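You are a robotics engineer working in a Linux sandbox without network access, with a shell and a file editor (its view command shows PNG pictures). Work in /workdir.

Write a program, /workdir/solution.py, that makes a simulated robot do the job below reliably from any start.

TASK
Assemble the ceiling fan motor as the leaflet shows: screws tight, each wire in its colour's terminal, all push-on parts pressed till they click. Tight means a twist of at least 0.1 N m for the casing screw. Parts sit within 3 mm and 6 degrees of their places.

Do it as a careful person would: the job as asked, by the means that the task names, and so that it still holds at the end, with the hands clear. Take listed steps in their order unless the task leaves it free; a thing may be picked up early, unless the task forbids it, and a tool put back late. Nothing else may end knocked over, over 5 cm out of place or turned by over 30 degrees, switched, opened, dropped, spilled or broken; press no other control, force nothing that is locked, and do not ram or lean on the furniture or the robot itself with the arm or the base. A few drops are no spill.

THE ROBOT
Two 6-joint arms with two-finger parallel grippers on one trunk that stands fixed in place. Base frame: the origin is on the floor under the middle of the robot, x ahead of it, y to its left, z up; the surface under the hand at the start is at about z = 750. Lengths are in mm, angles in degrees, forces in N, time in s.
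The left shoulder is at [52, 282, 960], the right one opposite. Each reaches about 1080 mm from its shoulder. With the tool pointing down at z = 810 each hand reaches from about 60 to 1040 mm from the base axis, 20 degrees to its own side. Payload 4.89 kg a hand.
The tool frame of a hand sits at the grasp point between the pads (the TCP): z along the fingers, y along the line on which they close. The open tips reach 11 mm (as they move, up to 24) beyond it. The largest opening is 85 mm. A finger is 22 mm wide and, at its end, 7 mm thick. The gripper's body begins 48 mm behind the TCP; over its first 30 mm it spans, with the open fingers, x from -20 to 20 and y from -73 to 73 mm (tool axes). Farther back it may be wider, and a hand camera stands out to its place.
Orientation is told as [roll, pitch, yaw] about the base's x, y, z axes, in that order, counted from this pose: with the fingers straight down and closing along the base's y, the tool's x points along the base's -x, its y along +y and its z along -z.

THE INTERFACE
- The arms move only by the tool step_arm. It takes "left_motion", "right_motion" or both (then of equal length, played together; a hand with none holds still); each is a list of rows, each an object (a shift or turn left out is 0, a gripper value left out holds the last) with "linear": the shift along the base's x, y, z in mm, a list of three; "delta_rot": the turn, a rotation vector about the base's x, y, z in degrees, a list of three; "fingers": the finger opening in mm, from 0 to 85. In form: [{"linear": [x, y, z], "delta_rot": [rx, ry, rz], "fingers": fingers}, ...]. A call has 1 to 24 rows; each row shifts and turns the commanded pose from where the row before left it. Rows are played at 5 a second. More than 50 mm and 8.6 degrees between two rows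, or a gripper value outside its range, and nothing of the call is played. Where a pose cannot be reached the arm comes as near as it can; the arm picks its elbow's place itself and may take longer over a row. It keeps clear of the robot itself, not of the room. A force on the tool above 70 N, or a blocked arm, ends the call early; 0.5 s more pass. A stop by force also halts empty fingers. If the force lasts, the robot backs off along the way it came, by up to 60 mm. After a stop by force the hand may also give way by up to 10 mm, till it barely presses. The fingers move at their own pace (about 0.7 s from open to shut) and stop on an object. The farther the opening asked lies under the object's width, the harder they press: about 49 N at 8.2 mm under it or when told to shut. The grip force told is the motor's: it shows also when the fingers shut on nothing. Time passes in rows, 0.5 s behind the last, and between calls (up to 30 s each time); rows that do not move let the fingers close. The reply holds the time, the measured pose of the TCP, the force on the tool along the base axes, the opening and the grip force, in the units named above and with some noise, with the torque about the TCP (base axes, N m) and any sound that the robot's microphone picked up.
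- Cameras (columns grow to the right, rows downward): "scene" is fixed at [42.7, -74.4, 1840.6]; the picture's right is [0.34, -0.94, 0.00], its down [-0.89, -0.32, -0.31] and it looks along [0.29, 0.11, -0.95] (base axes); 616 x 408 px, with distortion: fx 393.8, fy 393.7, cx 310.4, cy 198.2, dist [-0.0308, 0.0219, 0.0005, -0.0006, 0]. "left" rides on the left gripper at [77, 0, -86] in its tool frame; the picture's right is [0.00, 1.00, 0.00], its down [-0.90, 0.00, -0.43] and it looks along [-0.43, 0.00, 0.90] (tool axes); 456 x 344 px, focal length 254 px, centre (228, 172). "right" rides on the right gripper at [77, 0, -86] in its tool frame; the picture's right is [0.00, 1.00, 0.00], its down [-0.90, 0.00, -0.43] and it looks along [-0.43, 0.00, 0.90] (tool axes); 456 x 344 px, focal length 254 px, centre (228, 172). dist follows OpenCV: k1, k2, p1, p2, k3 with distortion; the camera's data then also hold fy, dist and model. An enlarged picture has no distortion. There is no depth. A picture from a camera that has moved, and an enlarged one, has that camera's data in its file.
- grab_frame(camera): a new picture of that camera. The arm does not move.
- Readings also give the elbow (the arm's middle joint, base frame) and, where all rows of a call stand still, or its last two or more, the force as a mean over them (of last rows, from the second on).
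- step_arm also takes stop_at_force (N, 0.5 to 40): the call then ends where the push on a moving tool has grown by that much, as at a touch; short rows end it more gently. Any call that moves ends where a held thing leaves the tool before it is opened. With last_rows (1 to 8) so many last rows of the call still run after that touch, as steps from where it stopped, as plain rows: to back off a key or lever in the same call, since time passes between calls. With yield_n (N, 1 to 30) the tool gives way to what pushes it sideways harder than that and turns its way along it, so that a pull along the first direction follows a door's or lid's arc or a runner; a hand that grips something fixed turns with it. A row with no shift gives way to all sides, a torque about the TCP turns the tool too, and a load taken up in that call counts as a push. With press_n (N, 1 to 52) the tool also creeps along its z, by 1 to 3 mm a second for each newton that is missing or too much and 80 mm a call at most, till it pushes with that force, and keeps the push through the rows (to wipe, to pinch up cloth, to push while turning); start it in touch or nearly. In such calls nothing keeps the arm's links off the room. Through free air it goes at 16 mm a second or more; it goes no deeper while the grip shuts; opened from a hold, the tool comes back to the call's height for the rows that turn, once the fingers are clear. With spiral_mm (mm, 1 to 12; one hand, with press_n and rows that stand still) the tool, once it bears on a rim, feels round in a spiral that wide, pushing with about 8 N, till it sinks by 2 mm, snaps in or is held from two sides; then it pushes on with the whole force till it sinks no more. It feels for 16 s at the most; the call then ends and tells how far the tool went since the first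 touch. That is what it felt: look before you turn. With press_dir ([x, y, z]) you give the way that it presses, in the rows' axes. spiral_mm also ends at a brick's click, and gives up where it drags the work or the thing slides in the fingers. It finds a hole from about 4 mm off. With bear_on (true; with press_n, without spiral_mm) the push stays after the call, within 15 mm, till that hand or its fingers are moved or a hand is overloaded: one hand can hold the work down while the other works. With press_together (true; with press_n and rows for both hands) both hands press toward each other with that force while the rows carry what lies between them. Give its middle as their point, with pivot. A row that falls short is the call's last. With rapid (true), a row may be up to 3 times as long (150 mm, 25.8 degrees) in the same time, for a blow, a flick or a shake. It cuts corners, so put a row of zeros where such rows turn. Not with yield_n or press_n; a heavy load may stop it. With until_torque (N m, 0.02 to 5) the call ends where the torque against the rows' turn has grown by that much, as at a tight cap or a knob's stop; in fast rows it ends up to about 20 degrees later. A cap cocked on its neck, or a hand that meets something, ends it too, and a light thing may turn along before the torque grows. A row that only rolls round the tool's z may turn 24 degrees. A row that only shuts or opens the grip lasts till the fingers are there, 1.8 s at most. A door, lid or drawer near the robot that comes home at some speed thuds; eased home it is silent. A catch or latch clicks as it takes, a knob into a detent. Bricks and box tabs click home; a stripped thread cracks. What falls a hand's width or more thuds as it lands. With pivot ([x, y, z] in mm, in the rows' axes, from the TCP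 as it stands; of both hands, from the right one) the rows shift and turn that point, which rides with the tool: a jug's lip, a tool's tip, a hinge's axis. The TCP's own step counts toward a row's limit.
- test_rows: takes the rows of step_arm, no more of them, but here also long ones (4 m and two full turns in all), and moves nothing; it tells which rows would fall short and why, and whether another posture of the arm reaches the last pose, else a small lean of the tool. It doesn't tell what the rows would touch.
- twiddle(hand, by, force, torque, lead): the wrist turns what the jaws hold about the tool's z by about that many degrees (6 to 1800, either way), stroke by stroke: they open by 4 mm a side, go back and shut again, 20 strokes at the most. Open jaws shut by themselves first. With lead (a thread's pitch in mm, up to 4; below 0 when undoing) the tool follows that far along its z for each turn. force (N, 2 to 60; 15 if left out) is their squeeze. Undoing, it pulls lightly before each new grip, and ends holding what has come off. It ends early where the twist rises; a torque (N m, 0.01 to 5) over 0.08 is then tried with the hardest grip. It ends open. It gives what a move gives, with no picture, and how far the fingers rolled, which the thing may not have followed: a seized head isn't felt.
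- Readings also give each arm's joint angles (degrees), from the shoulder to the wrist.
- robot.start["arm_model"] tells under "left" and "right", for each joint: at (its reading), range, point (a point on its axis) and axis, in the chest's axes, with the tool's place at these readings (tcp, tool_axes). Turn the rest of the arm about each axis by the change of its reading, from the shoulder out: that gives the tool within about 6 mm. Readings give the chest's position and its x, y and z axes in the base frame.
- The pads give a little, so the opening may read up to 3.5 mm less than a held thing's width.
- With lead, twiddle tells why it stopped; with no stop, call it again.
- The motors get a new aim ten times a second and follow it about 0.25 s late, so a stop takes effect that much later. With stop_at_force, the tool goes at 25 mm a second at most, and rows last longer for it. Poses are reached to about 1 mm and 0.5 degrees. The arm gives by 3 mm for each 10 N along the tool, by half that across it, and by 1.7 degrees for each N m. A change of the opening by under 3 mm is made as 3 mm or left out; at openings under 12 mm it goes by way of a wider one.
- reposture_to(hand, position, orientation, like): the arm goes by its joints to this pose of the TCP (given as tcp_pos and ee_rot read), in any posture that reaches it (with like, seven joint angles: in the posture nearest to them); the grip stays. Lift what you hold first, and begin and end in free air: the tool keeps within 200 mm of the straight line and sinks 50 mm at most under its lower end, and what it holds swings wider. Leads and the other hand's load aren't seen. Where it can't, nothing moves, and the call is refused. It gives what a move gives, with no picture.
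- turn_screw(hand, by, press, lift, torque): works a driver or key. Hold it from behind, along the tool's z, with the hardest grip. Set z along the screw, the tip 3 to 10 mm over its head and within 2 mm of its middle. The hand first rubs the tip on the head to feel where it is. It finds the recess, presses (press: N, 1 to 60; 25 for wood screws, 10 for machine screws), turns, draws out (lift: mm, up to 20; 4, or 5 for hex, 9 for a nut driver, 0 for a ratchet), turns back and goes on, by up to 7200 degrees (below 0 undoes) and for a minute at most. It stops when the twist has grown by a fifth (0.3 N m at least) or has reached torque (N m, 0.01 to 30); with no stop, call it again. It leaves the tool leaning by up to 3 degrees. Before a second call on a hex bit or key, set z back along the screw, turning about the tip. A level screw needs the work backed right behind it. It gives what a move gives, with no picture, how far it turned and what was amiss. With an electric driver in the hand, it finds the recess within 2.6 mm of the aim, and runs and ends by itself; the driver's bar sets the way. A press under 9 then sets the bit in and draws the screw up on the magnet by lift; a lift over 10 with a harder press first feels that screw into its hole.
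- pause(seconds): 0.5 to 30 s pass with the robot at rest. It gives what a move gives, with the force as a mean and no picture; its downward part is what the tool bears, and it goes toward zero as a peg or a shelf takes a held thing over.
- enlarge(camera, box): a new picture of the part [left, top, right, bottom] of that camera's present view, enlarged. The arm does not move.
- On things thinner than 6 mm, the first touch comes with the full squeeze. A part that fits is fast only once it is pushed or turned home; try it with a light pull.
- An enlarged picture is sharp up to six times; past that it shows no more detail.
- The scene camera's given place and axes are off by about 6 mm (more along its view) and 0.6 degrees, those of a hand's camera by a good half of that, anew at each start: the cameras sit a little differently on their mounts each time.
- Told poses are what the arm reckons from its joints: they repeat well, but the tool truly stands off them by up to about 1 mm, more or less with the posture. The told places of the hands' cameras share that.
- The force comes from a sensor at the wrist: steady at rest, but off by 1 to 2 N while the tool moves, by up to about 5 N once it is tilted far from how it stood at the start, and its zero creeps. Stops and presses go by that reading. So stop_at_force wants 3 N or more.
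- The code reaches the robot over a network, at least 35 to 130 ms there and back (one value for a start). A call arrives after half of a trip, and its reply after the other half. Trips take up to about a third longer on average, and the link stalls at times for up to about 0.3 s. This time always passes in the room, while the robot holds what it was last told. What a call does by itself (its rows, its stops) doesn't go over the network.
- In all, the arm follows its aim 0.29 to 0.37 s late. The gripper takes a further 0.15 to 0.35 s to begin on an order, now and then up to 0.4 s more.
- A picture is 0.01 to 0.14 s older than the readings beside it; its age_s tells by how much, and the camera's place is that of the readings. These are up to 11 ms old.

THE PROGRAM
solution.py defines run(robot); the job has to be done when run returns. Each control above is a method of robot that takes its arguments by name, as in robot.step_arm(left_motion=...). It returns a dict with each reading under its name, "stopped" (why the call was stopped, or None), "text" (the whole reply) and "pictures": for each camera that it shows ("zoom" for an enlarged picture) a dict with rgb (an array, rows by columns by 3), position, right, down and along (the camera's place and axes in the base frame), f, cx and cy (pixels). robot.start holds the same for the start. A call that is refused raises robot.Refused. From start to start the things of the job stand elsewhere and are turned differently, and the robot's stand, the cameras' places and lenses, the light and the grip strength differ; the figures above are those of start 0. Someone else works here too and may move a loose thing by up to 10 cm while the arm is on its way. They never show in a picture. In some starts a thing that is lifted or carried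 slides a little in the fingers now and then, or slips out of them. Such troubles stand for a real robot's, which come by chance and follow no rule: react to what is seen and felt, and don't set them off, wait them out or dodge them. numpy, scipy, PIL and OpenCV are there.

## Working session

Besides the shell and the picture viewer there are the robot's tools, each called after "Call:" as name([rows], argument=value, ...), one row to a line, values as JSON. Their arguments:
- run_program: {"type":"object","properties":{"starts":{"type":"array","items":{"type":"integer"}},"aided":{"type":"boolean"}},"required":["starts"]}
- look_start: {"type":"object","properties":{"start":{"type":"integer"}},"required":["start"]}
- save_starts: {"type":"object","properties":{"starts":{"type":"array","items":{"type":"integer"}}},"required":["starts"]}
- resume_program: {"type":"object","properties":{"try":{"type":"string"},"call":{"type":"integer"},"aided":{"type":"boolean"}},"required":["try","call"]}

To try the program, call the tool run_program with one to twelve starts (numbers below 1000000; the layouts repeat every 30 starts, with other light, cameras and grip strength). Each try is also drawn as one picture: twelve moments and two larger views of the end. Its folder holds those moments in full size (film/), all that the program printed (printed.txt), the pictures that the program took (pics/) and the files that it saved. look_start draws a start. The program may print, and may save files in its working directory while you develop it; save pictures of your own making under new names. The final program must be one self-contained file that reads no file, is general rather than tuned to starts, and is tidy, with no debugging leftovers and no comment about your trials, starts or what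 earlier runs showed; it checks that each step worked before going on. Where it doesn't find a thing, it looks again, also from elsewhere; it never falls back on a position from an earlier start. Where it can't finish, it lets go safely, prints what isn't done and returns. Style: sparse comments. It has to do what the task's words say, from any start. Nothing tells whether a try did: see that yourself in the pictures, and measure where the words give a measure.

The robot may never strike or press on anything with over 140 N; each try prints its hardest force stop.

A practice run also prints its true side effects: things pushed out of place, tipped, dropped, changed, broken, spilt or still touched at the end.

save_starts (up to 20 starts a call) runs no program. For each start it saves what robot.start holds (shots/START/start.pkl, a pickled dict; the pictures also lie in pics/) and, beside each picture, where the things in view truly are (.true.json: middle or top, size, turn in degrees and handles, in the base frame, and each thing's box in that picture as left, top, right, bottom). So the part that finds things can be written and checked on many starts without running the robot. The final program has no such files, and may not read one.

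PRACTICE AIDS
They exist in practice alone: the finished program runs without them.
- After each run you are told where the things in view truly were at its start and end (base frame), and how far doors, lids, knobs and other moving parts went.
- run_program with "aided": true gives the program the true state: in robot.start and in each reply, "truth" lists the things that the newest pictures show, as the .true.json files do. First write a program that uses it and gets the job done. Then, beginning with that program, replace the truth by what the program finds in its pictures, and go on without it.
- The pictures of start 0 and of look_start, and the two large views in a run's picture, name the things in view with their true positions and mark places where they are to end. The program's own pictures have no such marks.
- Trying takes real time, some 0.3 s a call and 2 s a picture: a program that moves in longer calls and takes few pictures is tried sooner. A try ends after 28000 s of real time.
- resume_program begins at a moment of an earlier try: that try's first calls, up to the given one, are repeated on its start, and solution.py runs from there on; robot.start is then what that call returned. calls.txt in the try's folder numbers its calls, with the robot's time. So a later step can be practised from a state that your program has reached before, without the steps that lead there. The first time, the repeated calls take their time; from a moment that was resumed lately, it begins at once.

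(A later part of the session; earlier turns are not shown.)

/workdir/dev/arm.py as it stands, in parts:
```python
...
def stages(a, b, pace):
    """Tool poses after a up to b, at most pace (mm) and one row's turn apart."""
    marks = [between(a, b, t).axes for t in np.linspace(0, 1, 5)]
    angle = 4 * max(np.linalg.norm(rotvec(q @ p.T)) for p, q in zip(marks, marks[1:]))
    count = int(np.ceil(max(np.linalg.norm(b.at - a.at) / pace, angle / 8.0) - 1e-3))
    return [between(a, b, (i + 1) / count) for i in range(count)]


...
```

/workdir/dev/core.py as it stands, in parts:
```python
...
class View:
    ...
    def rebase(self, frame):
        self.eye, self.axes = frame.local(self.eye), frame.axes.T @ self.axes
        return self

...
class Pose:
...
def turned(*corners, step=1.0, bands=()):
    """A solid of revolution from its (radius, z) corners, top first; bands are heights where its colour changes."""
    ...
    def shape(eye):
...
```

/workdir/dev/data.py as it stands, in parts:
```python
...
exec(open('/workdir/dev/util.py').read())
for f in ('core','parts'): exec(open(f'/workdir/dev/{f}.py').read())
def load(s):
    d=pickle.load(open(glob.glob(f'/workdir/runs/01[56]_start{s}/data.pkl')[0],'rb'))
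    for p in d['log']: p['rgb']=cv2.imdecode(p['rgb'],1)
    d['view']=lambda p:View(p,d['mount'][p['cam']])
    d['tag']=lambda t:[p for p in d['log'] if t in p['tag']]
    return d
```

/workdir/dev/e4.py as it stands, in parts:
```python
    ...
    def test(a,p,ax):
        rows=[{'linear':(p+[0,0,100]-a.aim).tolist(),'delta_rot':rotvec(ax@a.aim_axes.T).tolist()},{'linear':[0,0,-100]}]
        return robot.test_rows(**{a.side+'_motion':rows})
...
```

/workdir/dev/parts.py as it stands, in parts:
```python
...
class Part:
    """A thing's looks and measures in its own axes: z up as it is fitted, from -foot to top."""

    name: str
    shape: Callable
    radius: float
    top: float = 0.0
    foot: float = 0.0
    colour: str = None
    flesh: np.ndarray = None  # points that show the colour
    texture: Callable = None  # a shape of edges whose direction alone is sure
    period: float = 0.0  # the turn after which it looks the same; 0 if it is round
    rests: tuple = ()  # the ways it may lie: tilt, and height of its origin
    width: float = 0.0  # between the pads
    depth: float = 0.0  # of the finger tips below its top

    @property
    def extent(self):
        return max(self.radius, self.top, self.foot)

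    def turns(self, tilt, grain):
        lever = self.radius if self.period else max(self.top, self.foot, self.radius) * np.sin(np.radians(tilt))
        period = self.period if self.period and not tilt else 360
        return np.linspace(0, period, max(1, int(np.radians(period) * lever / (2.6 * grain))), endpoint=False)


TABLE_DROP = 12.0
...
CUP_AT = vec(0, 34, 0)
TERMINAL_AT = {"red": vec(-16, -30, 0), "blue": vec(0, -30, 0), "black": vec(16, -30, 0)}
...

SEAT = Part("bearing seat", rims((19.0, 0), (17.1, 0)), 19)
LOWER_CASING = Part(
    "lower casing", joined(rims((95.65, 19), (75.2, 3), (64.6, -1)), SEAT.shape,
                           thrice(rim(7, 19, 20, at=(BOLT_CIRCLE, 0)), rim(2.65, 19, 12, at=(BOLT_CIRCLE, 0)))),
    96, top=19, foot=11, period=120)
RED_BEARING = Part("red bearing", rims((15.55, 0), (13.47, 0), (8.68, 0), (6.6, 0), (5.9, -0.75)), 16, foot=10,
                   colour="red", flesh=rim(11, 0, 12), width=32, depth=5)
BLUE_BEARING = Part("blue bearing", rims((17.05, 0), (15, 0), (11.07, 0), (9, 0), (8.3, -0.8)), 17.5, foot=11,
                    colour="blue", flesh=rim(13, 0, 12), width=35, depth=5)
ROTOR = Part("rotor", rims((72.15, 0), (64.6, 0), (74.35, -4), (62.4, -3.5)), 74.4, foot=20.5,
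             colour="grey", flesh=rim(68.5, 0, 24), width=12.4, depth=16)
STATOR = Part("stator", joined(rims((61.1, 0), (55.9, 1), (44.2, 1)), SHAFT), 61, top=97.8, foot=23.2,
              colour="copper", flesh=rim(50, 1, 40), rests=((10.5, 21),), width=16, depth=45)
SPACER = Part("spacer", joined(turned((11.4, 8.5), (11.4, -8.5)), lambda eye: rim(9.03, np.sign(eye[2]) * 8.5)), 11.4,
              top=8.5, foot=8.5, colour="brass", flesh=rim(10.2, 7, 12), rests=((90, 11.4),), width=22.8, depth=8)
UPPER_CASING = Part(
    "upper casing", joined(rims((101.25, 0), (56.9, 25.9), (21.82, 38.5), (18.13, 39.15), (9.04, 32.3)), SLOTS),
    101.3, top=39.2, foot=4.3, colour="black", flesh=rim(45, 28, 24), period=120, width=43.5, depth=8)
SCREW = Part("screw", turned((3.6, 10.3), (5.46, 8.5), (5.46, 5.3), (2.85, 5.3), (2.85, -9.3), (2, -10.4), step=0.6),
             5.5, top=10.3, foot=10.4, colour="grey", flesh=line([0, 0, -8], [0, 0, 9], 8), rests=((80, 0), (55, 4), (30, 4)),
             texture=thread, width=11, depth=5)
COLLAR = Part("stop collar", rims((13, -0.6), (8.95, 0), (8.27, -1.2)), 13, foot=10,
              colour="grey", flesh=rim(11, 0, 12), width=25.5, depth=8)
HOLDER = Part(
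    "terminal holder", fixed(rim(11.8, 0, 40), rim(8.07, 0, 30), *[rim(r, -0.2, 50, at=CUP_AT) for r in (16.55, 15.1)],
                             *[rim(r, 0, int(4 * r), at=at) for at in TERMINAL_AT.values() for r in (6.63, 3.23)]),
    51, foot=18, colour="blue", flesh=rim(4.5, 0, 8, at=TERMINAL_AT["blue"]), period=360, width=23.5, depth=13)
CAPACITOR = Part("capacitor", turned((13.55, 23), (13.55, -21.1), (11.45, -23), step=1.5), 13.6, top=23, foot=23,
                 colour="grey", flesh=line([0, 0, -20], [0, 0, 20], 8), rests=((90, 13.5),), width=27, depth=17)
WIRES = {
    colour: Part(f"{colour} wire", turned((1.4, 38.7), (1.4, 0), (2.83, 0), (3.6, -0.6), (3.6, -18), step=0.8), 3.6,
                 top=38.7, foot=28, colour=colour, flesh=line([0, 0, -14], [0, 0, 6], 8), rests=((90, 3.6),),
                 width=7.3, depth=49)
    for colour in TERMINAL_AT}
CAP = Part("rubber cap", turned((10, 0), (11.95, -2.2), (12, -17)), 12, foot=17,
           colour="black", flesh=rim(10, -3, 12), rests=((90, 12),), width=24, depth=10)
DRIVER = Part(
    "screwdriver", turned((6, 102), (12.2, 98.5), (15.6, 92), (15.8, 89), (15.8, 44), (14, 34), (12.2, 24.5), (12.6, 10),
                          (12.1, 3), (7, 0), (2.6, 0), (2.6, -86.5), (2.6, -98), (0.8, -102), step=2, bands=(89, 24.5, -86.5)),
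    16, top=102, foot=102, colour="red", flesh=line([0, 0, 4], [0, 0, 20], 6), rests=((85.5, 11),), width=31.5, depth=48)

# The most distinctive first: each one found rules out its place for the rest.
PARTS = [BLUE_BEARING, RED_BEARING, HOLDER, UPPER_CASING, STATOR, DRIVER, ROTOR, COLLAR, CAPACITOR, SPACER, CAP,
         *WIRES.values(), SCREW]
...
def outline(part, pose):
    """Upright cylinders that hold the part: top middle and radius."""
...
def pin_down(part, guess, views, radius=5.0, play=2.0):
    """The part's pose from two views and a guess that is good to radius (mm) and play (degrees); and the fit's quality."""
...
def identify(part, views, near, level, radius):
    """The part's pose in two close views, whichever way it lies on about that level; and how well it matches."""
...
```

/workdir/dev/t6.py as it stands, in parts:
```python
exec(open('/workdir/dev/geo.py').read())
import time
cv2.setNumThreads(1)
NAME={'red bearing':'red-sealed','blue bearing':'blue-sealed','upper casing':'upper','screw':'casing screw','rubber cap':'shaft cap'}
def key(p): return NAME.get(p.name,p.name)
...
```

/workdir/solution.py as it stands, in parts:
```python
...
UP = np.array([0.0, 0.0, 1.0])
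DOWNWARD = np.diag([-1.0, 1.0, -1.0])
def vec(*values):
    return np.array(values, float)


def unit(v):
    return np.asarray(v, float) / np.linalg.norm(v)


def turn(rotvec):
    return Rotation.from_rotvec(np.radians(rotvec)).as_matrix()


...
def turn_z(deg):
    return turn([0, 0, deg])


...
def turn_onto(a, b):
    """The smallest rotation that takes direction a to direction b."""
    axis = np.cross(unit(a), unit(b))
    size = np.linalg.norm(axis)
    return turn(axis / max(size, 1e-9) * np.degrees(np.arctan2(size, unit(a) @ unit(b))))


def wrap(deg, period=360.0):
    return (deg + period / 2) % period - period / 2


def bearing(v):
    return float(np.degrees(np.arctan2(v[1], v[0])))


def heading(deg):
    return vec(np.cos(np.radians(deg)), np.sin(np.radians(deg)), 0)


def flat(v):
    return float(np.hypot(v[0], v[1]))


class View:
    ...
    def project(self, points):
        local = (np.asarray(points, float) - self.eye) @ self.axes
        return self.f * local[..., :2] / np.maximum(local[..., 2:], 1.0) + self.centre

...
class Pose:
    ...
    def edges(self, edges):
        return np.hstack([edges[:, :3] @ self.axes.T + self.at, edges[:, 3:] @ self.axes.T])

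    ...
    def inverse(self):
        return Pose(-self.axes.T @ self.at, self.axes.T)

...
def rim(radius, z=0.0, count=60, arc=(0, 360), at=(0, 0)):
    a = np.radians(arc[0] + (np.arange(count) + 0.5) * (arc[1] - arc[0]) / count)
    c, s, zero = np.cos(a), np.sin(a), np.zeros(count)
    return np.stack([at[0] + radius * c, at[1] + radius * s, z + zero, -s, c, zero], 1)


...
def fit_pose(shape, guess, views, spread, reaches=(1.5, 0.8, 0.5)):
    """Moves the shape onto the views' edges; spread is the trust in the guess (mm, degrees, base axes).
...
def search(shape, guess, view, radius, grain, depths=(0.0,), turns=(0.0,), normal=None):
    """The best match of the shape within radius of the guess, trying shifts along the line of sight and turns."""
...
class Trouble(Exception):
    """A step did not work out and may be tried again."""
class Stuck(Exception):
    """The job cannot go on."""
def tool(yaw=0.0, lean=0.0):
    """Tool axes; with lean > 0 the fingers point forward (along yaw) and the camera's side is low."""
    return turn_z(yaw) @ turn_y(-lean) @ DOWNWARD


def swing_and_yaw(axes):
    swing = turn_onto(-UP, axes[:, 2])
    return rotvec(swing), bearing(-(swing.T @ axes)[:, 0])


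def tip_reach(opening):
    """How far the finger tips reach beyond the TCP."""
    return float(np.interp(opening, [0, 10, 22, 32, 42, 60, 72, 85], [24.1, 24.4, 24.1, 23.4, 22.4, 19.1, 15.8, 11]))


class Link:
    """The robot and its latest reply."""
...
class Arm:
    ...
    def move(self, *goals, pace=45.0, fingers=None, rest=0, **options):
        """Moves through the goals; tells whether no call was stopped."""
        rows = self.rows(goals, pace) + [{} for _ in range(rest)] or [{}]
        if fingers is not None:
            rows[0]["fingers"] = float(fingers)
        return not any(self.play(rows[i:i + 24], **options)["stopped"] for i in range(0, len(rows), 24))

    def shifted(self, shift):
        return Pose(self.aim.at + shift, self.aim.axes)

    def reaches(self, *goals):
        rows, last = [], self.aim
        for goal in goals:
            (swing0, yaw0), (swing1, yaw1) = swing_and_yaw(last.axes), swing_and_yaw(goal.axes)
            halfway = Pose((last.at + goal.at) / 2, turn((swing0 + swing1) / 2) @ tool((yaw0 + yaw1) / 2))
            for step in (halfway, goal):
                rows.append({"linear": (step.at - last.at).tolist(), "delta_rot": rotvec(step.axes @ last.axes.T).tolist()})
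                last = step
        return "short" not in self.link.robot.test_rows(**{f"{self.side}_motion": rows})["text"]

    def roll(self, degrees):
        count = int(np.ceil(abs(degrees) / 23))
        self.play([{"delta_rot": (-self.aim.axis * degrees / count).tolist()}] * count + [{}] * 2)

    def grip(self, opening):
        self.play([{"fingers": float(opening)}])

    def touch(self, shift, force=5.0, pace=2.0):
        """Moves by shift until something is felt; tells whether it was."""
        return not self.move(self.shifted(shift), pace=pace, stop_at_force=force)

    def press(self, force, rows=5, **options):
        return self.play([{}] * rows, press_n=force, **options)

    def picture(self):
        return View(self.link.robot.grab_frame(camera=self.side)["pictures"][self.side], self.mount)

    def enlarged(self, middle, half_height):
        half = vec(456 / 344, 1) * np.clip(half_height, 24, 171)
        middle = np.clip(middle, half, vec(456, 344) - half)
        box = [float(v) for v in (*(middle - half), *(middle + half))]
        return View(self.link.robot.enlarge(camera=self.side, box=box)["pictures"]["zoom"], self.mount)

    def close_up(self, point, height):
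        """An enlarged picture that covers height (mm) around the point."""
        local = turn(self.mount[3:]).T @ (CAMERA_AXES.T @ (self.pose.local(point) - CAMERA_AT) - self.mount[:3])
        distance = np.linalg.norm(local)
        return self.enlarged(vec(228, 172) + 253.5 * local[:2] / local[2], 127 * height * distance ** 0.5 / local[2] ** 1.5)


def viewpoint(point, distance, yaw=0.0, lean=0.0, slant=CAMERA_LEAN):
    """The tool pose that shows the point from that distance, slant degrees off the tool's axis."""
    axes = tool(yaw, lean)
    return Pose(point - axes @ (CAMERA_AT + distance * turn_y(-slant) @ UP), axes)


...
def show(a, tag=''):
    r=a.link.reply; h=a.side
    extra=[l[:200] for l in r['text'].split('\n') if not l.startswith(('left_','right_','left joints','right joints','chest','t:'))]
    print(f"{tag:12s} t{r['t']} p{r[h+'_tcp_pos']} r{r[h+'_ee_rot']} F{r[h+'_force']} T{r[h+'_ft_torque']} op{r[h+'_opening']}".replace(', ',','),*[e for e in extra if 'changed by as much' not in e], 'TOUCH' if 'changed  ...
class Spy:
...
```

```bash
cd /workdir; cat > dev/bench.py <<'E'


# The job board in its own axes (origin under the casing's middle): its edges and what stands up from it.
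BOARD_LOW, BOARD_HIGH = vec(-205, -440), vec(165, 440)
SEAT_HEIGHT = 11.0
WALL_Y = 612.0
FIXTURES = [
    (vec(0, 0, 31), 96), (vec(-110, -205, 14), 25),
    *[(106 * heading(angle) + step * heading(angle + 90) + 14 * UP, 8) for angle in (60, 180, 300) for step in (-11, 0, 11)],
    *[(vec(-160, y, 9), 8) for y in (5, 45, 85)],
    *[(vec(-150, y, 14), 8) for y in (150, 275, 345)],
    *[(vec(x, -330, 14), 8) for x in (10, -35, -80)],
    *[(vec(290, y, 255), 70) for y in range(-200, 201, 100)],
]


@dataclass(eq=False)
class Thing:
    part: Part
    pose: Pose

    @property
    def middle(self):
        return self.pose.point(0, 0, (self.part.top - self.part.foot) / 2)

    def skin(self):
        part = self.part
        rings = [rim(radius, z, int(radius / 3) + 4) for radius in np.arange(part.radius, 0, -25)
                 for z in np.linspace(-part.foot, part.top, int((part.top + part.foot) / 25) + 2)]
        return self.pose.edges(np.vstack(rings))[:, :3]


def gripper_skin(opening):
    """Points on the outside of a gripper and its camera, in tool axes."""
    tip, gap = tip_reach(opening), opening / 2
    half = [(x, gap + out, tip - back) for x in (-11, -5.5, 0, 5.5, 11) for out, back in ((0, 0), (7, 0), (9, 18), (15, 37))]
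    half += [(x, y, z) for x in (-20, 0, 20) for y, z in ((gap + 28, tip - 52), (73, -48), (48, -48), (24, -48), (0, -48))]
    half += [(x, y, z) for x, z in ((-40, -70), (55, -68), (78, -68), (100, -68), (100, -110)) for y in (0, 25)]
    return np.vstack([half, np.array(half) * [1, -1, 1]])


def placed(points, pose):
    return points @ pose.axes.T + pose.at


class Bench:
    """What is known to stand on the table."""

    def __init__(self, casing):
        self.board = Pose(casing.at - SEAT_HEIGHT * UP, turn_z(wrap(casing.yaw, 120)))
        self.things = []

    def cylinders(self, but=None):
        fixtures = [(self.board.point(*top), radius) for top, radius in FIXTURES]
        return fixtures + [piece for thing in self.things if thing is not but for piece in outline(thing.part, thing.pose)]

    def gaps(self, points, but):
        tops, radii = map(np.array, zip(*self.cylinders(but)))
        return np.linalg.norm(points[:, None, :2] - tops[:, :2], axis=2) - radii, tops[:, 2]

    def off_board(self, points):
        local = placed(np.atleast_2d(points), self.board.inverse())[:, :2]
        return np.maximum(BOARD_LOW - local, local - BOARD_HIGH).max(1)

    def ground(self, points):
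        return self.board.at[2] - TABLE_DROP * (self.off_board(points).min() > 0)

    def room(self, points, but=None):
        """How far the points are from all else that stands about."""
        gaps, tops = self.gaps(points, but)
        sunk = points[:, 2] < self.board.at[2]
        return min(np.maximum(gaps, points[:, 2:] - tops).min(), self.off_board(points)[sunk].min(initial=99))

    def rise(self, points, margin):
        """How far the points must rise to pass over everything."""
        gaps, tops = self.gaps(points, None)
        floor = np.where(gaps < 18, tops, self.board.at[2]).max(1)
        return max(0.0, (floor + margin - points[:, 2]).max())

    def free_spot(self, side, need=60.0):
        """A bare place on the board that both arms reach."""
        spots = [self.board.point(x, y, 0) for x in range(-100, 101, 20) for y in range(-300, 301, 20)]
        room = self.gaps(np.array(spots), None)[0].min(1)
        wish = self.board.point(50, 210 * side, 0)
        return max(zip(spots, room), key=lambda entry: min(entry[1], need) - 0.03 * flat(entry[0] - wish))[0]

    def clears_wall(self, arm, hand):
        """The wrist stands out to the left of the hand, toward the wall."""
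        reach = hand.at - vec(60, 420 * arm.sign, 0)
        slew = np.radians(bearing(reach)) + np.arcsin(min(1.0, 127 / flat(reach)))
        wrist = -100 * np.sin(slew) + 195 * np.cos(slew) + 45 * abs(np.sin(slew))
        return self.board.local(hand.at)[1] + max(wrist * (arm.sign > 0), 105) < WALL_Y - 10


@dataclass
class Grasp:
    hand: Pose
    width: float
    opening: float
    cost: float = 0.0
    final: bool = True  # whether the thing can be fitted or handed on from this grasp


def upright_grasps(thing):
    part, pose = thing.part, thing.pose
    if part is HOLDER:
        yaws = wrap(pose.yaw + vec(-90, 90))
    else:
        yaws = np.arange(-165, 166, 15)
    lean = turn_onto(UP, pose.axis) if pose.tilt > 3 else np.eye(3)
    for yaw in yaws:
        for side in (-1, 1) if part is ROTOR else (0,):
            at = pose.point(0, 0, part.top - part.depth + tip_reach(part.width)) + side * 68.6 * heading(yaw + 90)
            for play in (14, 8):
                yield Grasp(Pose(at, lean @ tool(yaw)), part.width, part.width + play, 14 - play)


def lying_grasps(thing, bench):
    """From above, across the thing and clear of its top end; failing that, any grasp that gets it into the open."""
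    part, pose = thing.part, thing.pose
    along = bearing(pose.axis)
    options = [(pose.point(0, 0, part.waist[0]), 0, 0, part.waist[1], True)] if pose.tilt > 65 else []
    if part is not DRIVER:
        thick = pose.point(0, 0, 7 if part is SCREW else 0)
        options += [(thick, skew, shift, 2 * part.radius, False) for skew in (-25, -12, 0, 12, 25) for shift in (-7, -3, 0, 3, 7)]
        if pose.tilt > 65:
            options += [(thing.middle, 90, shift, part.top + part.foot, False) for shift in (-8, -6, -3, 0, 3, 6, 8)]
    for point, skew, shift, width, final in options:
        for yaw in wrap(along + skew + vec(0, 180)):
            for play in (12, 6):
                hand = Pose(point + shift * heading(yaw), tool(yaw))
                opening = max(width + play, 12.5)
                tips = placed(gripper_skin(opening), hand)
                ground = bench.ground(tips[tips[:, 2] < tips[:, 2].min() + 1])
                lowest = max(ground + 0.8, point[2] - 0.7 * part.radius - 4)
                if lowest < max(point[2], thing.middle[2]) - 1.5:
                    hand.at[2] = lowest + tip_reach(width)
                    cost = 12 - play + (0 if final else 100 + 0.2 * abs(wrap(skew, 90)) + abs(shift) + 5 * (skew == 90))
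                    yield Grasp(hand, width, opening, cost, final)


def grasps(thing, bench):
    """The grasps that leave room for the gripper, the best first."""
    roomy = []
    for grasp in upright_grasps(thing) if thing.pose.tilt < 20 else lying_grasps(thing, bench):
        room, yaw = bench.room(placed(gripper_skin(grasp.opening), grasp.hand), thing), swing_and_yaw(grasp.hand.axes)[1]
        if room > 0.8 and abs(yaw) <= 171:
            grasp.cost += 3 * max(0, 9 - room) + abs(yaw) / 30
            roomy.append(grasp)
    return sorted(roomy, key=lambda grasp: grasp.cost)
E
python3 - <<'E'
s=open('/workdir/dev/parts.py').read()
s=s.replace('''    depth: float = 0.0  # of the finger tips below its top
''','''    depth: float = 0.0  # of the finger tips below its top
    waist: tuple = ()  # where along it the pads go when it lies, and its width there
''')
s=s.replace('width=22.8, depth=8)','width=22.8, depth=5,\n              waist=(-10.5, 22.8))').replace('width=11, depth=5)','width=11, depth=5.5, waist=(-9.5, 5.7))').replace('width=27, depth=17)','width=27, depth=17,\n                 waist=(-9, 27))').replace('width=31.5, depth=48)','width=31.5,\n    depth=48, waist=(16, 24.8))').replace('width=7.3, depth=49)','width=7.3, depth=49, waist=(-24, 7.3))').replace('width=24, depth=10)','width=24, depth=7, waist=(-21, 24))')
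s=s.replace("SEAT = Part(","SHAFT_TOP = Part(\"shaft\", turned((6.35, 0), (7.95, -2), (7.95, -14), step=0.7), 8, foot=14)\nSEAT = Part(",1)
open('/workdir/dev/parts.py','w').write(s)
E
cat > dev/setup.py <<'E'


def find_casing(arm):
    """Roughly where the bearing seat of the lower casing is."""
    for x, y in ((470, 50), (470, 250), (470, -150), (620, 50), (340, 50)):
        arm.move(viewpoint(vec(x, y, 773), 430, lean=-15, slant=15), fingers=85, rest=1)
        seat, score = search(LOWER_CASING, Pose([x, y, 773]), arm.picture(), 260, 2.0, depths=(-30, -15, 0, 15, 30))
        if score > 0.35:
            return seat.at
    raise Stuck("the lower casing is not to be seen")


def calibrate(arm, seat):
    """Finds the camera's true mount from views of the bearing seat; returns the seat as this arm reckons it."""
    sightings = []

    def sight():
        view = arm.close_up(seat, 70)
        found, _ = search(SEAT, Pose(seat), view, 16, 0.35, depths=np.arange(-12, 13, 3.0))
        found, share = fit_pose(SEAT.shape, found, [view], (3, 3, 6, 0.3, 0.3, 0.3), (0.7, 0.5, 0.4))
        if share > 0.6:
            sightings.append((view.told, (found.at - view.eye) @ view.axes))

    def residuals(x):
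        out = [x[3:6] / 3.5, x[6:] / 0.35]
        for (eye, axes), seen in sightings:
            miss = turn(x[6:]).T @ (axes.T @ (x[:3] - eye) - x[3:6]) - seen
            along = miss @ unit(seen)
            out += [(miss - along * unit(seen)) / 0.15, [along / 1.5]]
        return np.concatenate(out)

    for height in (65, 80, 50):
        arm.move(Pose(seat + 200 * UP, tool()), Pose(seat + height * UP, tool()), fingers=85, rest=2)
        sight()
        for degrees in (110, -220):
            arm.roll(degrees)
            sight()
        arm.roll(110)
        for goal in (viewpoint(seat, 190, lean=28), viewpoint(seat, 300, slant=2), viewpoint(seat, 190, lean=-28, slant=5),
                     Pose(seat + [20, 80 * arm.sign, 80], tool())):
            arm.move(goal, rest=2)
            sight()
        if len(sightings) >= 6:
            solved = least_squares(residuals, np.append(seat, np.zeros(6)), loss="soft_l1", f_scale=1.5, x_scale=1.0)
            if np.percentile(np.abs(solved.fun[6:]), 83) < 3:
                arm.mount = solved.x[3:]
                return solved.x[:3]
    raise Stuck(f"the {arm.side} camera's views of the bearing seat disagree")
E
cat > dev/work.py <<'E'


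class Worker:
    """Finds, fetches and carries the things on the bench."""

    def __init__(self, robot):
        self.link = Link(robot)
        self.left, self.right = self.arms = Arm(self.link, "left"), Arm(self.link, "right")
        self.bench = self.casing = None
        self.leads = {}

    def other(self, arm):
        return self.right if arm is self.left else self.left

    def settle_in(self):
        self.park(self.right)
        seat = calibrate(self.left, find_casing(self.left))
        views = self.views_over(self.left, seat, 1)
        self.park(self.left)
        self.right.offset = seat - calibrate(self.right, seat)
        self.right.aim.at += self.right.offset
        views += self.views_over(self.right, seat, -1)
        close = []
        for slant in (12, 30):
            self.right.move(viewpoint(seat, 290, slant=slant), rest=2)
            close.append(self.right.close_up(seat, 235))
        self.casing, score = identify(LOWER_CASING, close, seat, seat[2] - SEAT_HEIGHT, 5)
        note("casing", self.casing, score, seat, self.right.offset)
        self.bench = Bench(self.casing)
        self.take_stock(PARTS, views)

    def park(self, arm):
        rest = Pose([600, 400 * arm.sign, 1380], tool())
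        if np.linalg.norm(arm.aim.at - rest.at) > 5:
            arm.move(arm.aim.shifted(max(0, 1050 - arm.aim.at[2]) * UP), rest, fingers=None if arm.load else 85)

    def overview(self, arm, point):
        arm.move(arm.aim.shifted(max(0, 1000 - arm.aim.at[2]) * UP), viewpoint(point, 380, lean=-14, slant=14),
                 fingers=85, rest=1)
        return [arm.picture()] + [arm.enlarged(vec(column, 114), 92) for column in (114, 342)]

    def views_over(self, arm, centre, side, shift=(0, 0)):
        return [view for x in (55, -150) for view in self.overview(arm, centre + [x + shift[0], 220 * side + shift[1], -11])]

    def take_stock(self, parts, views):
        for part in parts:
            sharp = [view for view in views if part.extent > 45 or view.f > 300]
            places = spot(part, sharp, self.bench.board, self.bench.cylinders())
            note("spot", part.name, [(self.bench.board.local(p.at)[:2].round(), round(s, 2)) for p, s in places[:6]])
            self.leads[part] = [Thing(part, pose) for pose, _ in places[:8 if part is SCREW else 3]]
            self.bench.things += [thing for thing, (_, score) in zip(self.leads[part], places[:3 if part is SCREW else 1])
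                                  if score > 0.3]

    def skin(self, arm, opening):
        return np.vstack([gripper_skin(opening)] + ([arm.load.skin()] if arm.load else []))

    def travel(self, arm, goal, fingers=None, margin=15.0, rest=0):
        """Goes to the goal, or as low over it as is safe, keeping just clear of all that stands on the way."""
        skin = np.vstack([self.skin(arm, opening) for opening in {arm.opening, fingers or arm.opening}])
        path = [Pose(arm.aim.at, arm.aim.axes), *stages(arm.aim, goal, 30)]
        heights = [pose.at[2] + self.bench.rise(placed(skin, pose), margin) for pose in path]
        heights = np.minimum(np.maximum.accumulate(heights), np.maximum.accumulate(heights[::-1])[::-1])
        lifted = [Pose([*pose.at[:2], max(heights[max(i - 1, 0):i + 2])], pose.axes) for i, pose in enumerate(path)]
        if fingers is not None and lifted[0].at[2] > arm.aim.at[2] + 1:
            arm.move(lifted[0])
        if not arm.move(*lifted, Pose([*goal.at[:2], heights[-1]], goal.axes), fingers=fingers, rest=rest):
            self.check_load(arm)
            raise Trouble(f"the {arm.side} arm was stopped on its way")
        if flat(arm.pose.at - goal.at) > 4:
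            raise Trouble(f"the {arm.side} arm fell short")

    def check_load(self, arm):
        if arm.load and arm.opening < 0.4 * arm.held_width:
            thing, arm.load = arm.load, None
            self.leads[thing.part].insert(0, Thing(thing.part, arm.pose @ thing.pose))
            raise Trouble(f"the {thing.part.name} slipped out")

    def can_do(self, arm, *hands):
        """Whether the arm gets to these poses from above, and up and away again."""
        overhead = [Pose([*hand.at[:2], self.bench.board.at[2] + 230], hand.axes) for hand in (hands[0], hands[-1])]
        return all(self.bench.clears_wall(arm, hand) for hand in hands) and arm.reaches(overhead[0], *hands, overhead[1])

    def arms_for(self, point, first=None):
        first = first or (self.left if self.bench.board.local(point)[1] > 0 else self.right)
        for arm in (first, self.other(first)):
            if flat(point - vec(60, 420 * arm.sign, 0)) > 255:
                self.park(self.other(arm))
                yield arm

    @staticmethod
    def viewpoints(point, size, yaw):
        return [viewpoint(point, max(175, 1.25 * size), yaw, slant=slant) for slant in ((3, 25) if size < 120 else (12, 30))]

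    def two_views(self, arm, point, size, yaw=0.0):
        views = []
        for goal in self.viewpoints(point, size, yaw):
            self.travel(arm, goal, fingers=85, rest=2)
            views.append(arm.close_up(point, size))
        return views

    def inspect(self, thing, first=None):
        """Looks closely at where the thing is thought to be; returns the arm that saw it there."""
        part, size = thing.part, 2.1 * thing.part.extent + 28
        for arm in self.arms_for(thing.middle, first):
            for yaw in (0, 45, -45, 90, -90, 135, -135, 165, -165):
                if self.can_do(arm, *self.viewpoints(thing.middle, size, yaw), Pose(thing.middle + 25 * UP, tool(yaw))):
                    views = self.two_views(arm, thing.middle, size, yaw)
                    pose, score = identify(part, views, thing.pose.at, self.bench.ground(thing.middle), 12 + 0.1 * size)
                    note("inspect", part.name, arm.side, yaw, pose, score, views=views, part=part)
                    if score < 0.48:
                        return None
                    thing.pose = pose
                    return arm
        return None

    def forget(self, thing):
        self.bench.things = [other for other in self.bench.things if other is not thing]

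    def find(self, part):
        for shift in ((0, 0), (40, 50), (-30, -50), None):
            while self.leads[part]:
                thing = self.leads[part].pop(0)
                arm = self.inspect(thing)
                self.forget(thing)
                if arm:
                    self.bench.things.append(thing)
                    return arm, thing
            if shift:
                views = []
                for arm in self.arms:
                    self.park(self.other(arm))
                    views += self.views_over(arm, self.casing.at, arm.sign, shift)
                self.take_stock([part], views)
        raise Stuck(f"the {part.name} is not to be found")

    def choose(self, thing, looker, suits):
        options = [grasp for grasp in grasps(thing, self.bench) if suits(grasp)]
        for final in (True, False):
            for arm in self.arms_for(thing.middle, looker):
                tried = []
                for grasp in options:
                    yaw = swing_and_yaw(grasp.hand.axes)[1]
                    if grasp.final == final and all(abs(yaw - other) > 20 for other in tried):
                        if self.can_do(arm, grasp.hand):
                            return arm, grasp
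                        tried.append(yaw)
        raise Trouble(f"there is no way to grip the {thing.part.name}")

    def pick(self, arm, thing, grasp):
        name, hand = thing.part.name, grasp.hand
        note("pick", name, arm.side, hand, grasp.width, grasp.opening, grasp.cost)
        clear = 8 + max(top[2] for top, _ in outline(thing.part, thing.pose)) - hand.point(0, 0, 24.4)[2]
        self.travel(arm, hand.shifted(-clear * hand.axis), fingers=grasp.opening, margin=8)
        arm.move(hand.shifted(-clear * hand.axis), pace=20)
        if arm.touch(hand.at - arm.aim.at):
            short = (hand.at - arm.pose.at) @ hand.axis
            arm.move(arm.aim.shifted(-hand.axis * (0.8 if short < 2.5 else clear)))
            if short >= 2.5:
                self.leads[thing.part].insert(0, thing)
                raise Trouble(f"a finger met something beside the {name}")
        arm.grip(0)
        arm.move(rest=1)
        if abs(arm.opening + 1.5 - grasp.width) > 3 + 0.1 * grasp.width:
            arm.grip(grasp.opening)
            self.leads[thing.part].insert(0, thing)
            raise Trouble(f"the fingers missed the {name}")
        self.forget(thing)
        closing = arm.pose.inverse() @ thing.pose
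        arm.load, arm.held_width = Thing(thing.part, closing), arm.opening
        arm.move(arm.aim.shifted(25 * UP), pace=6)
        self.check_load(arm)

    def fetch(self, part, suits=lambda grasp: True):
        """Returns the arm that now holds the part."""
        for _ in range(3):
            looker, thing = self.find(part)
            arm, grasp = self.choose(thing, looker, suits)
            self.pick(arm, thing, grasp)
            if grasp.final:
                return arm
            self.lay_down(arm)
        raise Trouble(f"the {part.name} offers no good grip")

    def release(self, arm, play=8.0):
        thing = Thing(arm.load.part, arm.pose @ arm.load.pose)
        arm.load = None
        arm.grip(min(85, max(12.5, arm.opening + play)))
        self.bench.things.append(thing)
        return thing

    def lay_down(self, arm, spot=None, yaw=None):
        spot = self.bench.free_spot(arm.sign, arm.load.part.extent + 45) if spot is None else spot
        thing = Thing(arm.load.part, arm.aim @ arm.load.pose)
        axes = tool(yaw if yaw is not None else arm.yaw)
        if yaw is None and thing.pose.tilt > 20:
            axes = tool(wrap(arm.yaw - bearing(thing.pose.axis) + 90, 180))
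        hand = Pose(spot - axes @ arm.load.middle, axes)
        hand.at[2] += spot[2] - placed(self.skin(arm, arm.opening), hand)[:, 2].min()
        self.travel(arm, hand)
        if arm.touch((hand.at[2] - 12 - arm.aim.at[2]) * UP):
            arm.move(arm.aim.shifted(0.6 * UP))
        self.check_load(arm)
        self.leads[thing.part].insert(0, self.release(arm))
        arm.move(arm.aim.shifted((arm.load_depth if False else 30) * UP), pace=10)

    def look_in_hand(self, arm):
        """Corrects the held thing's pose in the tool from the hand's camera."""
        part, held = arm.load.part, arm.load.pose
        view = arm.close_up(arm.pose.point(*arm.load.middle), 2.1 * part.extent + 15).rebase(arm.pose)
        normal = unit(view.eye - held.at)
        found, score = search(part, held, view, 9, 0.3 + part.extent / 110, normal=normal)
        slide = view.eye + (found.at - view.eye) * (held.at[0] - view.eye[0]) / (found.at[0] - view.eye[0])
        start = Pose(slide if np.linalg.norm(found.at - held.at) > 1.5 else found.at, held.axes)
        reaches = np.array([2.0, 1.2, 0.7, 0.5]) * (0.6 + part.extent / 70)
        pose, share = fit_pose(part.shape, start, [view], (1, 1, 1.5, 2, 2, 2 if part.period else 0.01), reaches)
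        note("in hand", part.name, held, found, score, pose, share, views=[view], part=part)
        if share > 0.4:
            arm.load.pose = pose

    def hand_over(self, giver):
        """The other hand takes the held thing by its top end; returns that arm."""
        taker, part, held = self.other(giver), giver.load.part, giver.load.pose
        place = self.bench.free_spot(-1 if part is not SCREW else giver.sign) + 140 * UP
        axis = unit([0, taker.sign, 1])
        axes = turn([45 * taker.sign, 0, 0]) @ tool(90 * taker.sign * -np.sign(held.axis[0]))
        axes = turn_onto(axes @ held.axis, axis) @ axes
        self.travel(giver, Pose(place - axes @ held.point(0, 0, part.top), axes), rest=1)
        self.look_in_hand(giver)
        pose = giver.pose @ giver.load.pose
        hand = Pose(pose.point(0, 0, part.top - part.depth + tip_reach(part.width)), turn_onto(UP, pose.axis) @ tool())
        note("handover", pose, hand)
        taker.move(hand.shifted((part.depth + 150) * pose.axis), hand.shifted((part.depth + 15) * pose.axis),
                   fingers=part.width + 12, rest=2)
        note("taker", views=[taker.close_up(pose.point(0, 0, part.top), 70 + part.extent)], part=part, pose=pose)
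        if taker.touch(hand.at - taker.aim.at) or np.linalg.norm(taker.pose.at - hand.at) > 2.5:
            raise Trouble("the hands did not meet")
        taker.grip(0)
        taker.move(rest=1)
        note("taken", views=[taker.close_up(pose.point(0, 0, part.top), 70 + part.extent)], part=part, pose=pose)
        if abs(taker.opening + 1.5 - part.width) > 2 + 0.1 * part.width:
            raise Trouble("the other hand missed")
        giver.load = None
        giver.grip(max(14, giver.opening + 12))
        taker.load, taker.held_width = Thing(part, Pose([0, 0, tip_reach(part.width) - part.depth + part.top], DOWNWARD)), taker.opening
        giver.move(giver.aim.shifted(-70 * giver.aim.axis), pace=15)
        self.park(giver)
        self.check_load(taker)
        return taker
E
cat > dev/dbg.py <<'E'


import pickle, time, base64, zlib
LOG = open('log.txt', 'w', buffering=1)
SPY = None
def fmt(x):
    if isinstance(x, Pose): return f"<{x.at[0]:.1f},{x.at[1]:.1f},{x.at[2]:.1f} t{x.tilt:.1f} b{bearing(x.axis):.0f} y{x.yaw:.1f}>"
    if isinstance(x, np.ndarray): return '[' + ','.join(f'{v:.1f}' for v in x.ravel()) + ']'
    if isinstance(x, (float, np.floating)): return f'{x:.2f}'
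    if isinstance(x, (list, tuple)): return '(' + ' '.join(fmt(v) for v in x) + ')'
    return str(x)
def note(*a, views=(), part=None, pose=None):
    LOG.write(f'#{SPY.n} t{SPY.t:.0f} ' + ' '.join(fmt(x) for x in a) + '\n')
    pose = pose or next((x for x in a[::-1] if isinstance(x, Pose)), None)
    ims = []
    for v in views:
        im = np.clip(v.rgb, 0, 255).astype(np.uint8).copy()
        if part is not None and pose is not None:
            for u, w in v.project(pose.edges(part.shape(pose.local(v.eye)))[:, :3]):
                x, y = int(round(u)), int(round(w))
                if 0 <= x < im.shape[1] - 1 and 0 <= y < im.shape[0] - 1: im[y:y + 2, x:x + 2] = (0, 255, 0)
        cv2.putText(im, f'{SPY.n} {a[0]}', (3, 14), 0, 0.5, (255, 255, 0), 1)
        ims.append(im)
    for i, im in enumerate(ims): cv2.imwrite(f'v{SPY.n:04d}_{i}.jpg', im[..., ::-1])
    if views:
        pickle.dump(dict(what=a[0], part=part and part.name, pose=pose and (pose.at, pose.axes), truth=SPY.truth, views=[dict(rgb=cv2.imencode('.png', v.rgb.astype(np.uint8))[1], eye=v.eye, axes=v.axes, f=v.f, centre=v.centre) for v in views]), open(f'd{SPY.n:04d}.pkl', 'wb'))
        key = part and {'red bearing': 'red-sealed', 'blue bearing': 'blue-sealed', 'upper casing': 'upper', 'screw': 'casing screw', 'rubber cap': 'shaft cap', 'shaft': 'stator'}.get(part.name, part.name)
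        for t in SPY.truth:
            if key and key in t['name']: LOG.write(f"   truth {t['name']} {t['centre']} z{t['foot_top_z']} tilt {t['tilt']} yaw {t['yaw']}\n".replace(', ', ',').replace('.0', ''))
class Spy:
    def __init__(s, robot, n=0):
        global SPY
        SPY = s; s.robot = robot; s.start = robot.start; s.Refused = robot.Refused; s.truth = []; s.n = n; s.t = 0
    def __getattr__(s, name):
        def f(**k):
            r = getattr(s.robot, name)(**k); s.n += 1; s.t = r.get('t', s.t)
            if r.get('pictures'): s.truth = r.get('truth', [])
            if name == 'test_rows':
                if 'short' in r['text']: LOG.write(f"  {s.n} test {list(k)[0][0]} {r['text'][:150]}\n")
            elif name not in ('enlarge', 'grab_frame'):
                h = k.get('hand') or ('left' if 'left_motion' in k else 'right')
                rows = k.get(h + '_motion', [])
                extra = [l[:400] for l in r['text'].split('\n') if not l.startswith(('left_', 'right_', 'left joints', 'right joints', 'chest', 't:'))]
                opts = ' '.join(f'{a}={b}' for a, b in k.items() if 'motion' not in a and a != 'hand')
                fin = ''.join(f" f={q['fingers']:.0f}" for q in rows if 'fingers' in q)
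                LOG.write(f"  {s.n} {h[0].upper()}{len(rows) or name} {opts}{fin} p{r[h+'_tcp_pos']} r{r[h+'_ee_rot']} F{r[h+'_force']} T{r[h+'_ft_torque']} op{r[h+'_opening']} ".replace(', ', ',') + ' '.join('TOUCH' if 'changed by as much' in e else e for e in extra) + '\n')
            return r
        return f
class _P(pickle.Pickler):
    def persistent_id(s, o):
        if isinstance(o, Part): return 'P' + o.name
        if isinstance(o, Link): return 'L'
    def reducer_override(s, o):
        return NotImplemented
def plain(o):
    if isinstance(o, Part): return ('Part', o.name)
    if isinstance(o, Link): return ('Link',)
    if isinstance(o, np.ndarray): return ('arr', o.tolist())
    if isinstance(o, (np.floating, np.integer, np.bool_)): return o.item()
    if isinstance(o, dict): return ('dict', [(plain(k), plain(v)) for k, v in o.items()])
    if isinstance(o, (list, tuple)): return ('list', [plain(v) for v in o])
    if hasattr(o, '__dict__'):
        if id(o) in SEEN: return ('ref', SEEN[id(o)])
        SEEN[id(o)] = len(SEEN)
        return ('obj', type(o).__name__, SEEN[id(o)], plain(vars(o)))
    return o
def unplain(o, link):
    if not isinstance(o, tuple): return o
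    if o[0] == 'Part': return next(p for p in PARTS + [SHAFT_TOP, LOWER_CASING] if p.name == o[1])
    if o[0] == 'Link': return link
    if o[0] == 'arr': return np.array(o[1], float)
    if o[0] == 'dict': return {unplain(k, link): unplain(v, link) for k, v in o[1]}
    if o[0] == 'list': return [unplain(v, link) for v in o[1]]
    if o[0] == 'ref': return SEEN[o[1]]
    x = SEEN[o[2]] = object.__new__(globals()[o[1]]); x.__dict__.update(unplain(o[3], link)); return x
SEEN = {}
def checkpoint(job, tag):
    SEEN.clear(); open(f'state{SPY.n:04d}.txt', 'w').write(repr((SPY.n, plain(job)))); note('CHECKPOINT', tag)
def restore(robot, state):
    SEEN.clear(); return unplain(state[1], Link(Spy(robot, state[0])))
E
cat > dev/build.py <<'E'
import sys,glob
# build.py test.py [RUN_START:CALL ...]  -> solution.py
src=''.join(open(f'/workdir/dev/{f}.py').read() for f in ('core','parts','arm','setup','bench','work','job','dbg'))
src+='\nSTATES={}\n'
for a in sys.argv[2:]:
    run,call=a.split(':'); r,s=run.split('_')
    src+=f"STATES[{a!r}]={open(f'/workdir/runs/{int(r):03d}_start{s}/state{int(call):04d}.txt').read()}\n"
import pickle
src+='STARTS='+repr({s:pickle.load(open(f'/workdir/shots/{s}/start.pkl','rb'))['left_tcp_pos'] for s in range(10)})+'''
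def which(robot): return min(STARTS,key=lambda s:np.linalg.norm(np.subtract(STARTS[s],robot.start['left_tcp_pos'])))
'''
src+=open('/workdir/dev/'+sys.argv[1]).read()
compile(src,'solution.py','exec')
open('/workdir/solution.py','w').write(src)
E
cat > dev/job.py <<'E'


class Fitter(Worker):
    """Puts the motor together."""

    def hand_for(self, arm, place, yaw):
        """The tool pose, turned about that far, that brings the held thing to the place."""
        held, period = arm.load.pose, arm.load.part.period
        if period:
            yaw += wrap(place.yaw - Pose(held.at, tool(yaw) @ held.axes).yaw, period)
        axes = turn_onto(tool(yaw) @ held.axis, place.axis) @ tool(yaw)
        return Pose(place.at - axes @ held.at, axes)

    def height_over(self, arm, place):
        return place.local((arm.pose @ arm.load.pose).at)[2]

    def insert(self, arm, place, yaw, stop=0.0, snug=4.0):
        """Guides the held thing down until it bears, or is stop (mm) over its place."""
        self.travel(arm, self.hand_for(arm, place, yaw), margin=8, rest=1)
        self.look_in_hand(arm)
        rise = self.height_over(arm, place)
        arm.move(self.hand_for(arm, place, yaw).shifted(rise * place.axis), rest=1)
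        felt = arm.touch((stop - 1 - rise) * place.axis, 8)
        note("insert", felt, self.height_over(arm, place))
        self.check_load(arm)
        if felt and self.height_over(arm, place) > stop + snug:
            arm.press(12, 3, spiral_mm=4)
            note("spiral", self.height_over(arm, place))
            arm.press(2)
            if self.height_over(arm, place) > stop + 1:
                arm.touch((stop - 1 - self.height_over(arm, place)) * place.axis, 8)
            note("after spiral", self.height_over(arm, place))

    def push(self, arm, forces):
        clicks = self.link.clicks
        for force in forces:
            arm.press(force, 4)
            if self.link.clicks > clicks:
                break
        arm.press(2, 4)
        return self.link.clicks > clicks

    def thumb(self, arm, top, opening=0, yaw=0):
        hand = Pose(top + tip_reach(opening) * UP, tool(yaw))
        if flat(arm.aim.at - hand.at) > 3 or abs(arm.yaw - yaw) > 3:
            self.travel(arm, hand, fingers=opening)
        else:
            arm.move(hand.shifted(max(12, arm.aim.at[2] - hand.at[2]) * UP))
            arm.grip(opening)
        arm.touch((hand.at[2] - 3 - arm.aim.at[2]) * UP)
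        before = arm.pose.at[2] - hand.at[2]
        clicked = self.push(arm, (15, 28, 40, 50))
        note("thumb", clicked, before, arm.pose.at[2] - hand.at[2])
        arm.move(arm.aim.shifted(10 * UP))
        return clicked

    def measure(self, arm, thing, yaw=0):
        views = self.two_views(arm, thing.middle, 2.1 * thing.part.extent + 28, yaw)
        pose, share = pin_down(thing.part, thing.pose, views)
        note("measure", thing.part.name, thing.pose, pose, share, views=views, part=thing.part)
        return pose, share
E
cat > dev/x1.py <<'E'


def run(robot):
    s = which(robot); j = Fitter(Spy(robot)); j.settle_in(); checkpoint(j, 'settled'); S = j.casing
    def simple(part, place, yaw=0, stop=0, forces=(15, 28, 38), opening=None, suits=lambda g: True, lift=0):
        arm = j.fetch(part, suits)
        if abs(arm.load.pose.axis[2]) < 0.7: arm = j.hand_over(arm)
        j.insert(arm, place, yaw(arm) if callable(yaw) else yaw, stop)
        clicked = j.push(arm, forces) if forces else False
        note('pushed', clicked, j.height_over(arm, place))
        thing = j.release(arm); thing.pose = place
        if opening is not None and not clicked: j.thumb(arm, place.point(0, 0, part.top), opening, arm.yaw)
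        return arm, thing
    def look(arm, thing):
        thing.pose = j.measure(arm, thing)[0]; checkpoint(j, thing.part.name); return thing.pose
    def shaft(arm):
        j.top = j.measure(arm, Thing(SHAFT_TOP, j.top))[0]; checkpoint(j, 'shaft'); return j.top
    try:
        if s in (0, 1, 5):
            red = look(*simple(RED_BEARING, Pose(S.point(0, 0, 4)), stop=2, forces=(), opening=0))
            def rotor_yaw(arm):
                side = np.sign(arm.load.pose.at[1]); return 30 * side
            arm, t = simple(ROTOR, Pose(S.point(0, 0, 21.5)), rotor_yaw, forces=(10,)); rotor = look(arm, t)
            for a in (60, 180, 300): j.thumb(arm, rotor.at + 68 * heading(a), 0, wrap(a + 90, 180))
            look(arm, t)
            arm, t = simple(STATOR, Pose(red.at + 14 * UP)); stator = look(arm, t); j.top = Pose(stator.point(0, 0, 97.8)); top = shaft(arm)
            arm, t = simple(SPACER, Pose([*top.at[:2], stator.at[2] + 11.8]), stop=15.5, forces=()); look(arm, t)
            arm, t = simple(UPPER_CASING, Pose([*top.at[:2], S.at[2] + 23.3], turn_z(S.yaw))); upper = look(arm, t); top = shaft(arm)
            arm, t = simple(BLUE_BEARING, Pose([*top.at[:2], upper.at[2] + 43.3]), stop=2, forces=(), opening=19); blue = look(arm, t); top = shaft(arm)
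            arm, t = simple(COLLAR, Pose([*top.at[:2], blue.at[2] + 10]), opening=18); collar = look(arm, t)
            arm, t = simple(HOLDER, Pose([*top.at[:2], collar.at[2] + 18]), lambda a: 90 * np.sign(wrap(-Pose([0,0,0], tool(0) @ a.load.pose.axes).yaw)), opening=18); holder = look(arm, t)
            arm, t = simple(CAPACITOR, Pose(holder.point(*CUP_AT) + 8 * UP), 90, opening=0); look(arm, t)
            for c in ('red', 'blue', 'black'):
                arm, t = simple(WIRES[c], Pose(holder.point(*TERMINAL_AT[c]) + 16 * UP)); look(arm, t)
            top = shaft(arm)
            arm, t = simple(CAP, Pose(top.at + 3 * UP), 90, opening=0); look(arm, t)
        else:
            for part in (SCREW, CAPACITOR, DRIVER):
                arm = j.hand_over(j.fetch(part))
                j.travel(arm, Pose(j.bench.free_spot(arm.sign) + 60 * UP, tool()), rest=2); j.look_in_hand(arm)
                if part is not DRIVER: j.lay_down(arm)
                checkpoint(j, part.name)
    except (Trouble, Stuck) as e:
        print(e); note('FAILED', e)
        for arm in j.arms: note('view', views=[arm.picture()])
E
python3 dev/build.py x1.py && python3 -c "import solution"; rm -f log.txt
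```

```text
(no output)
```

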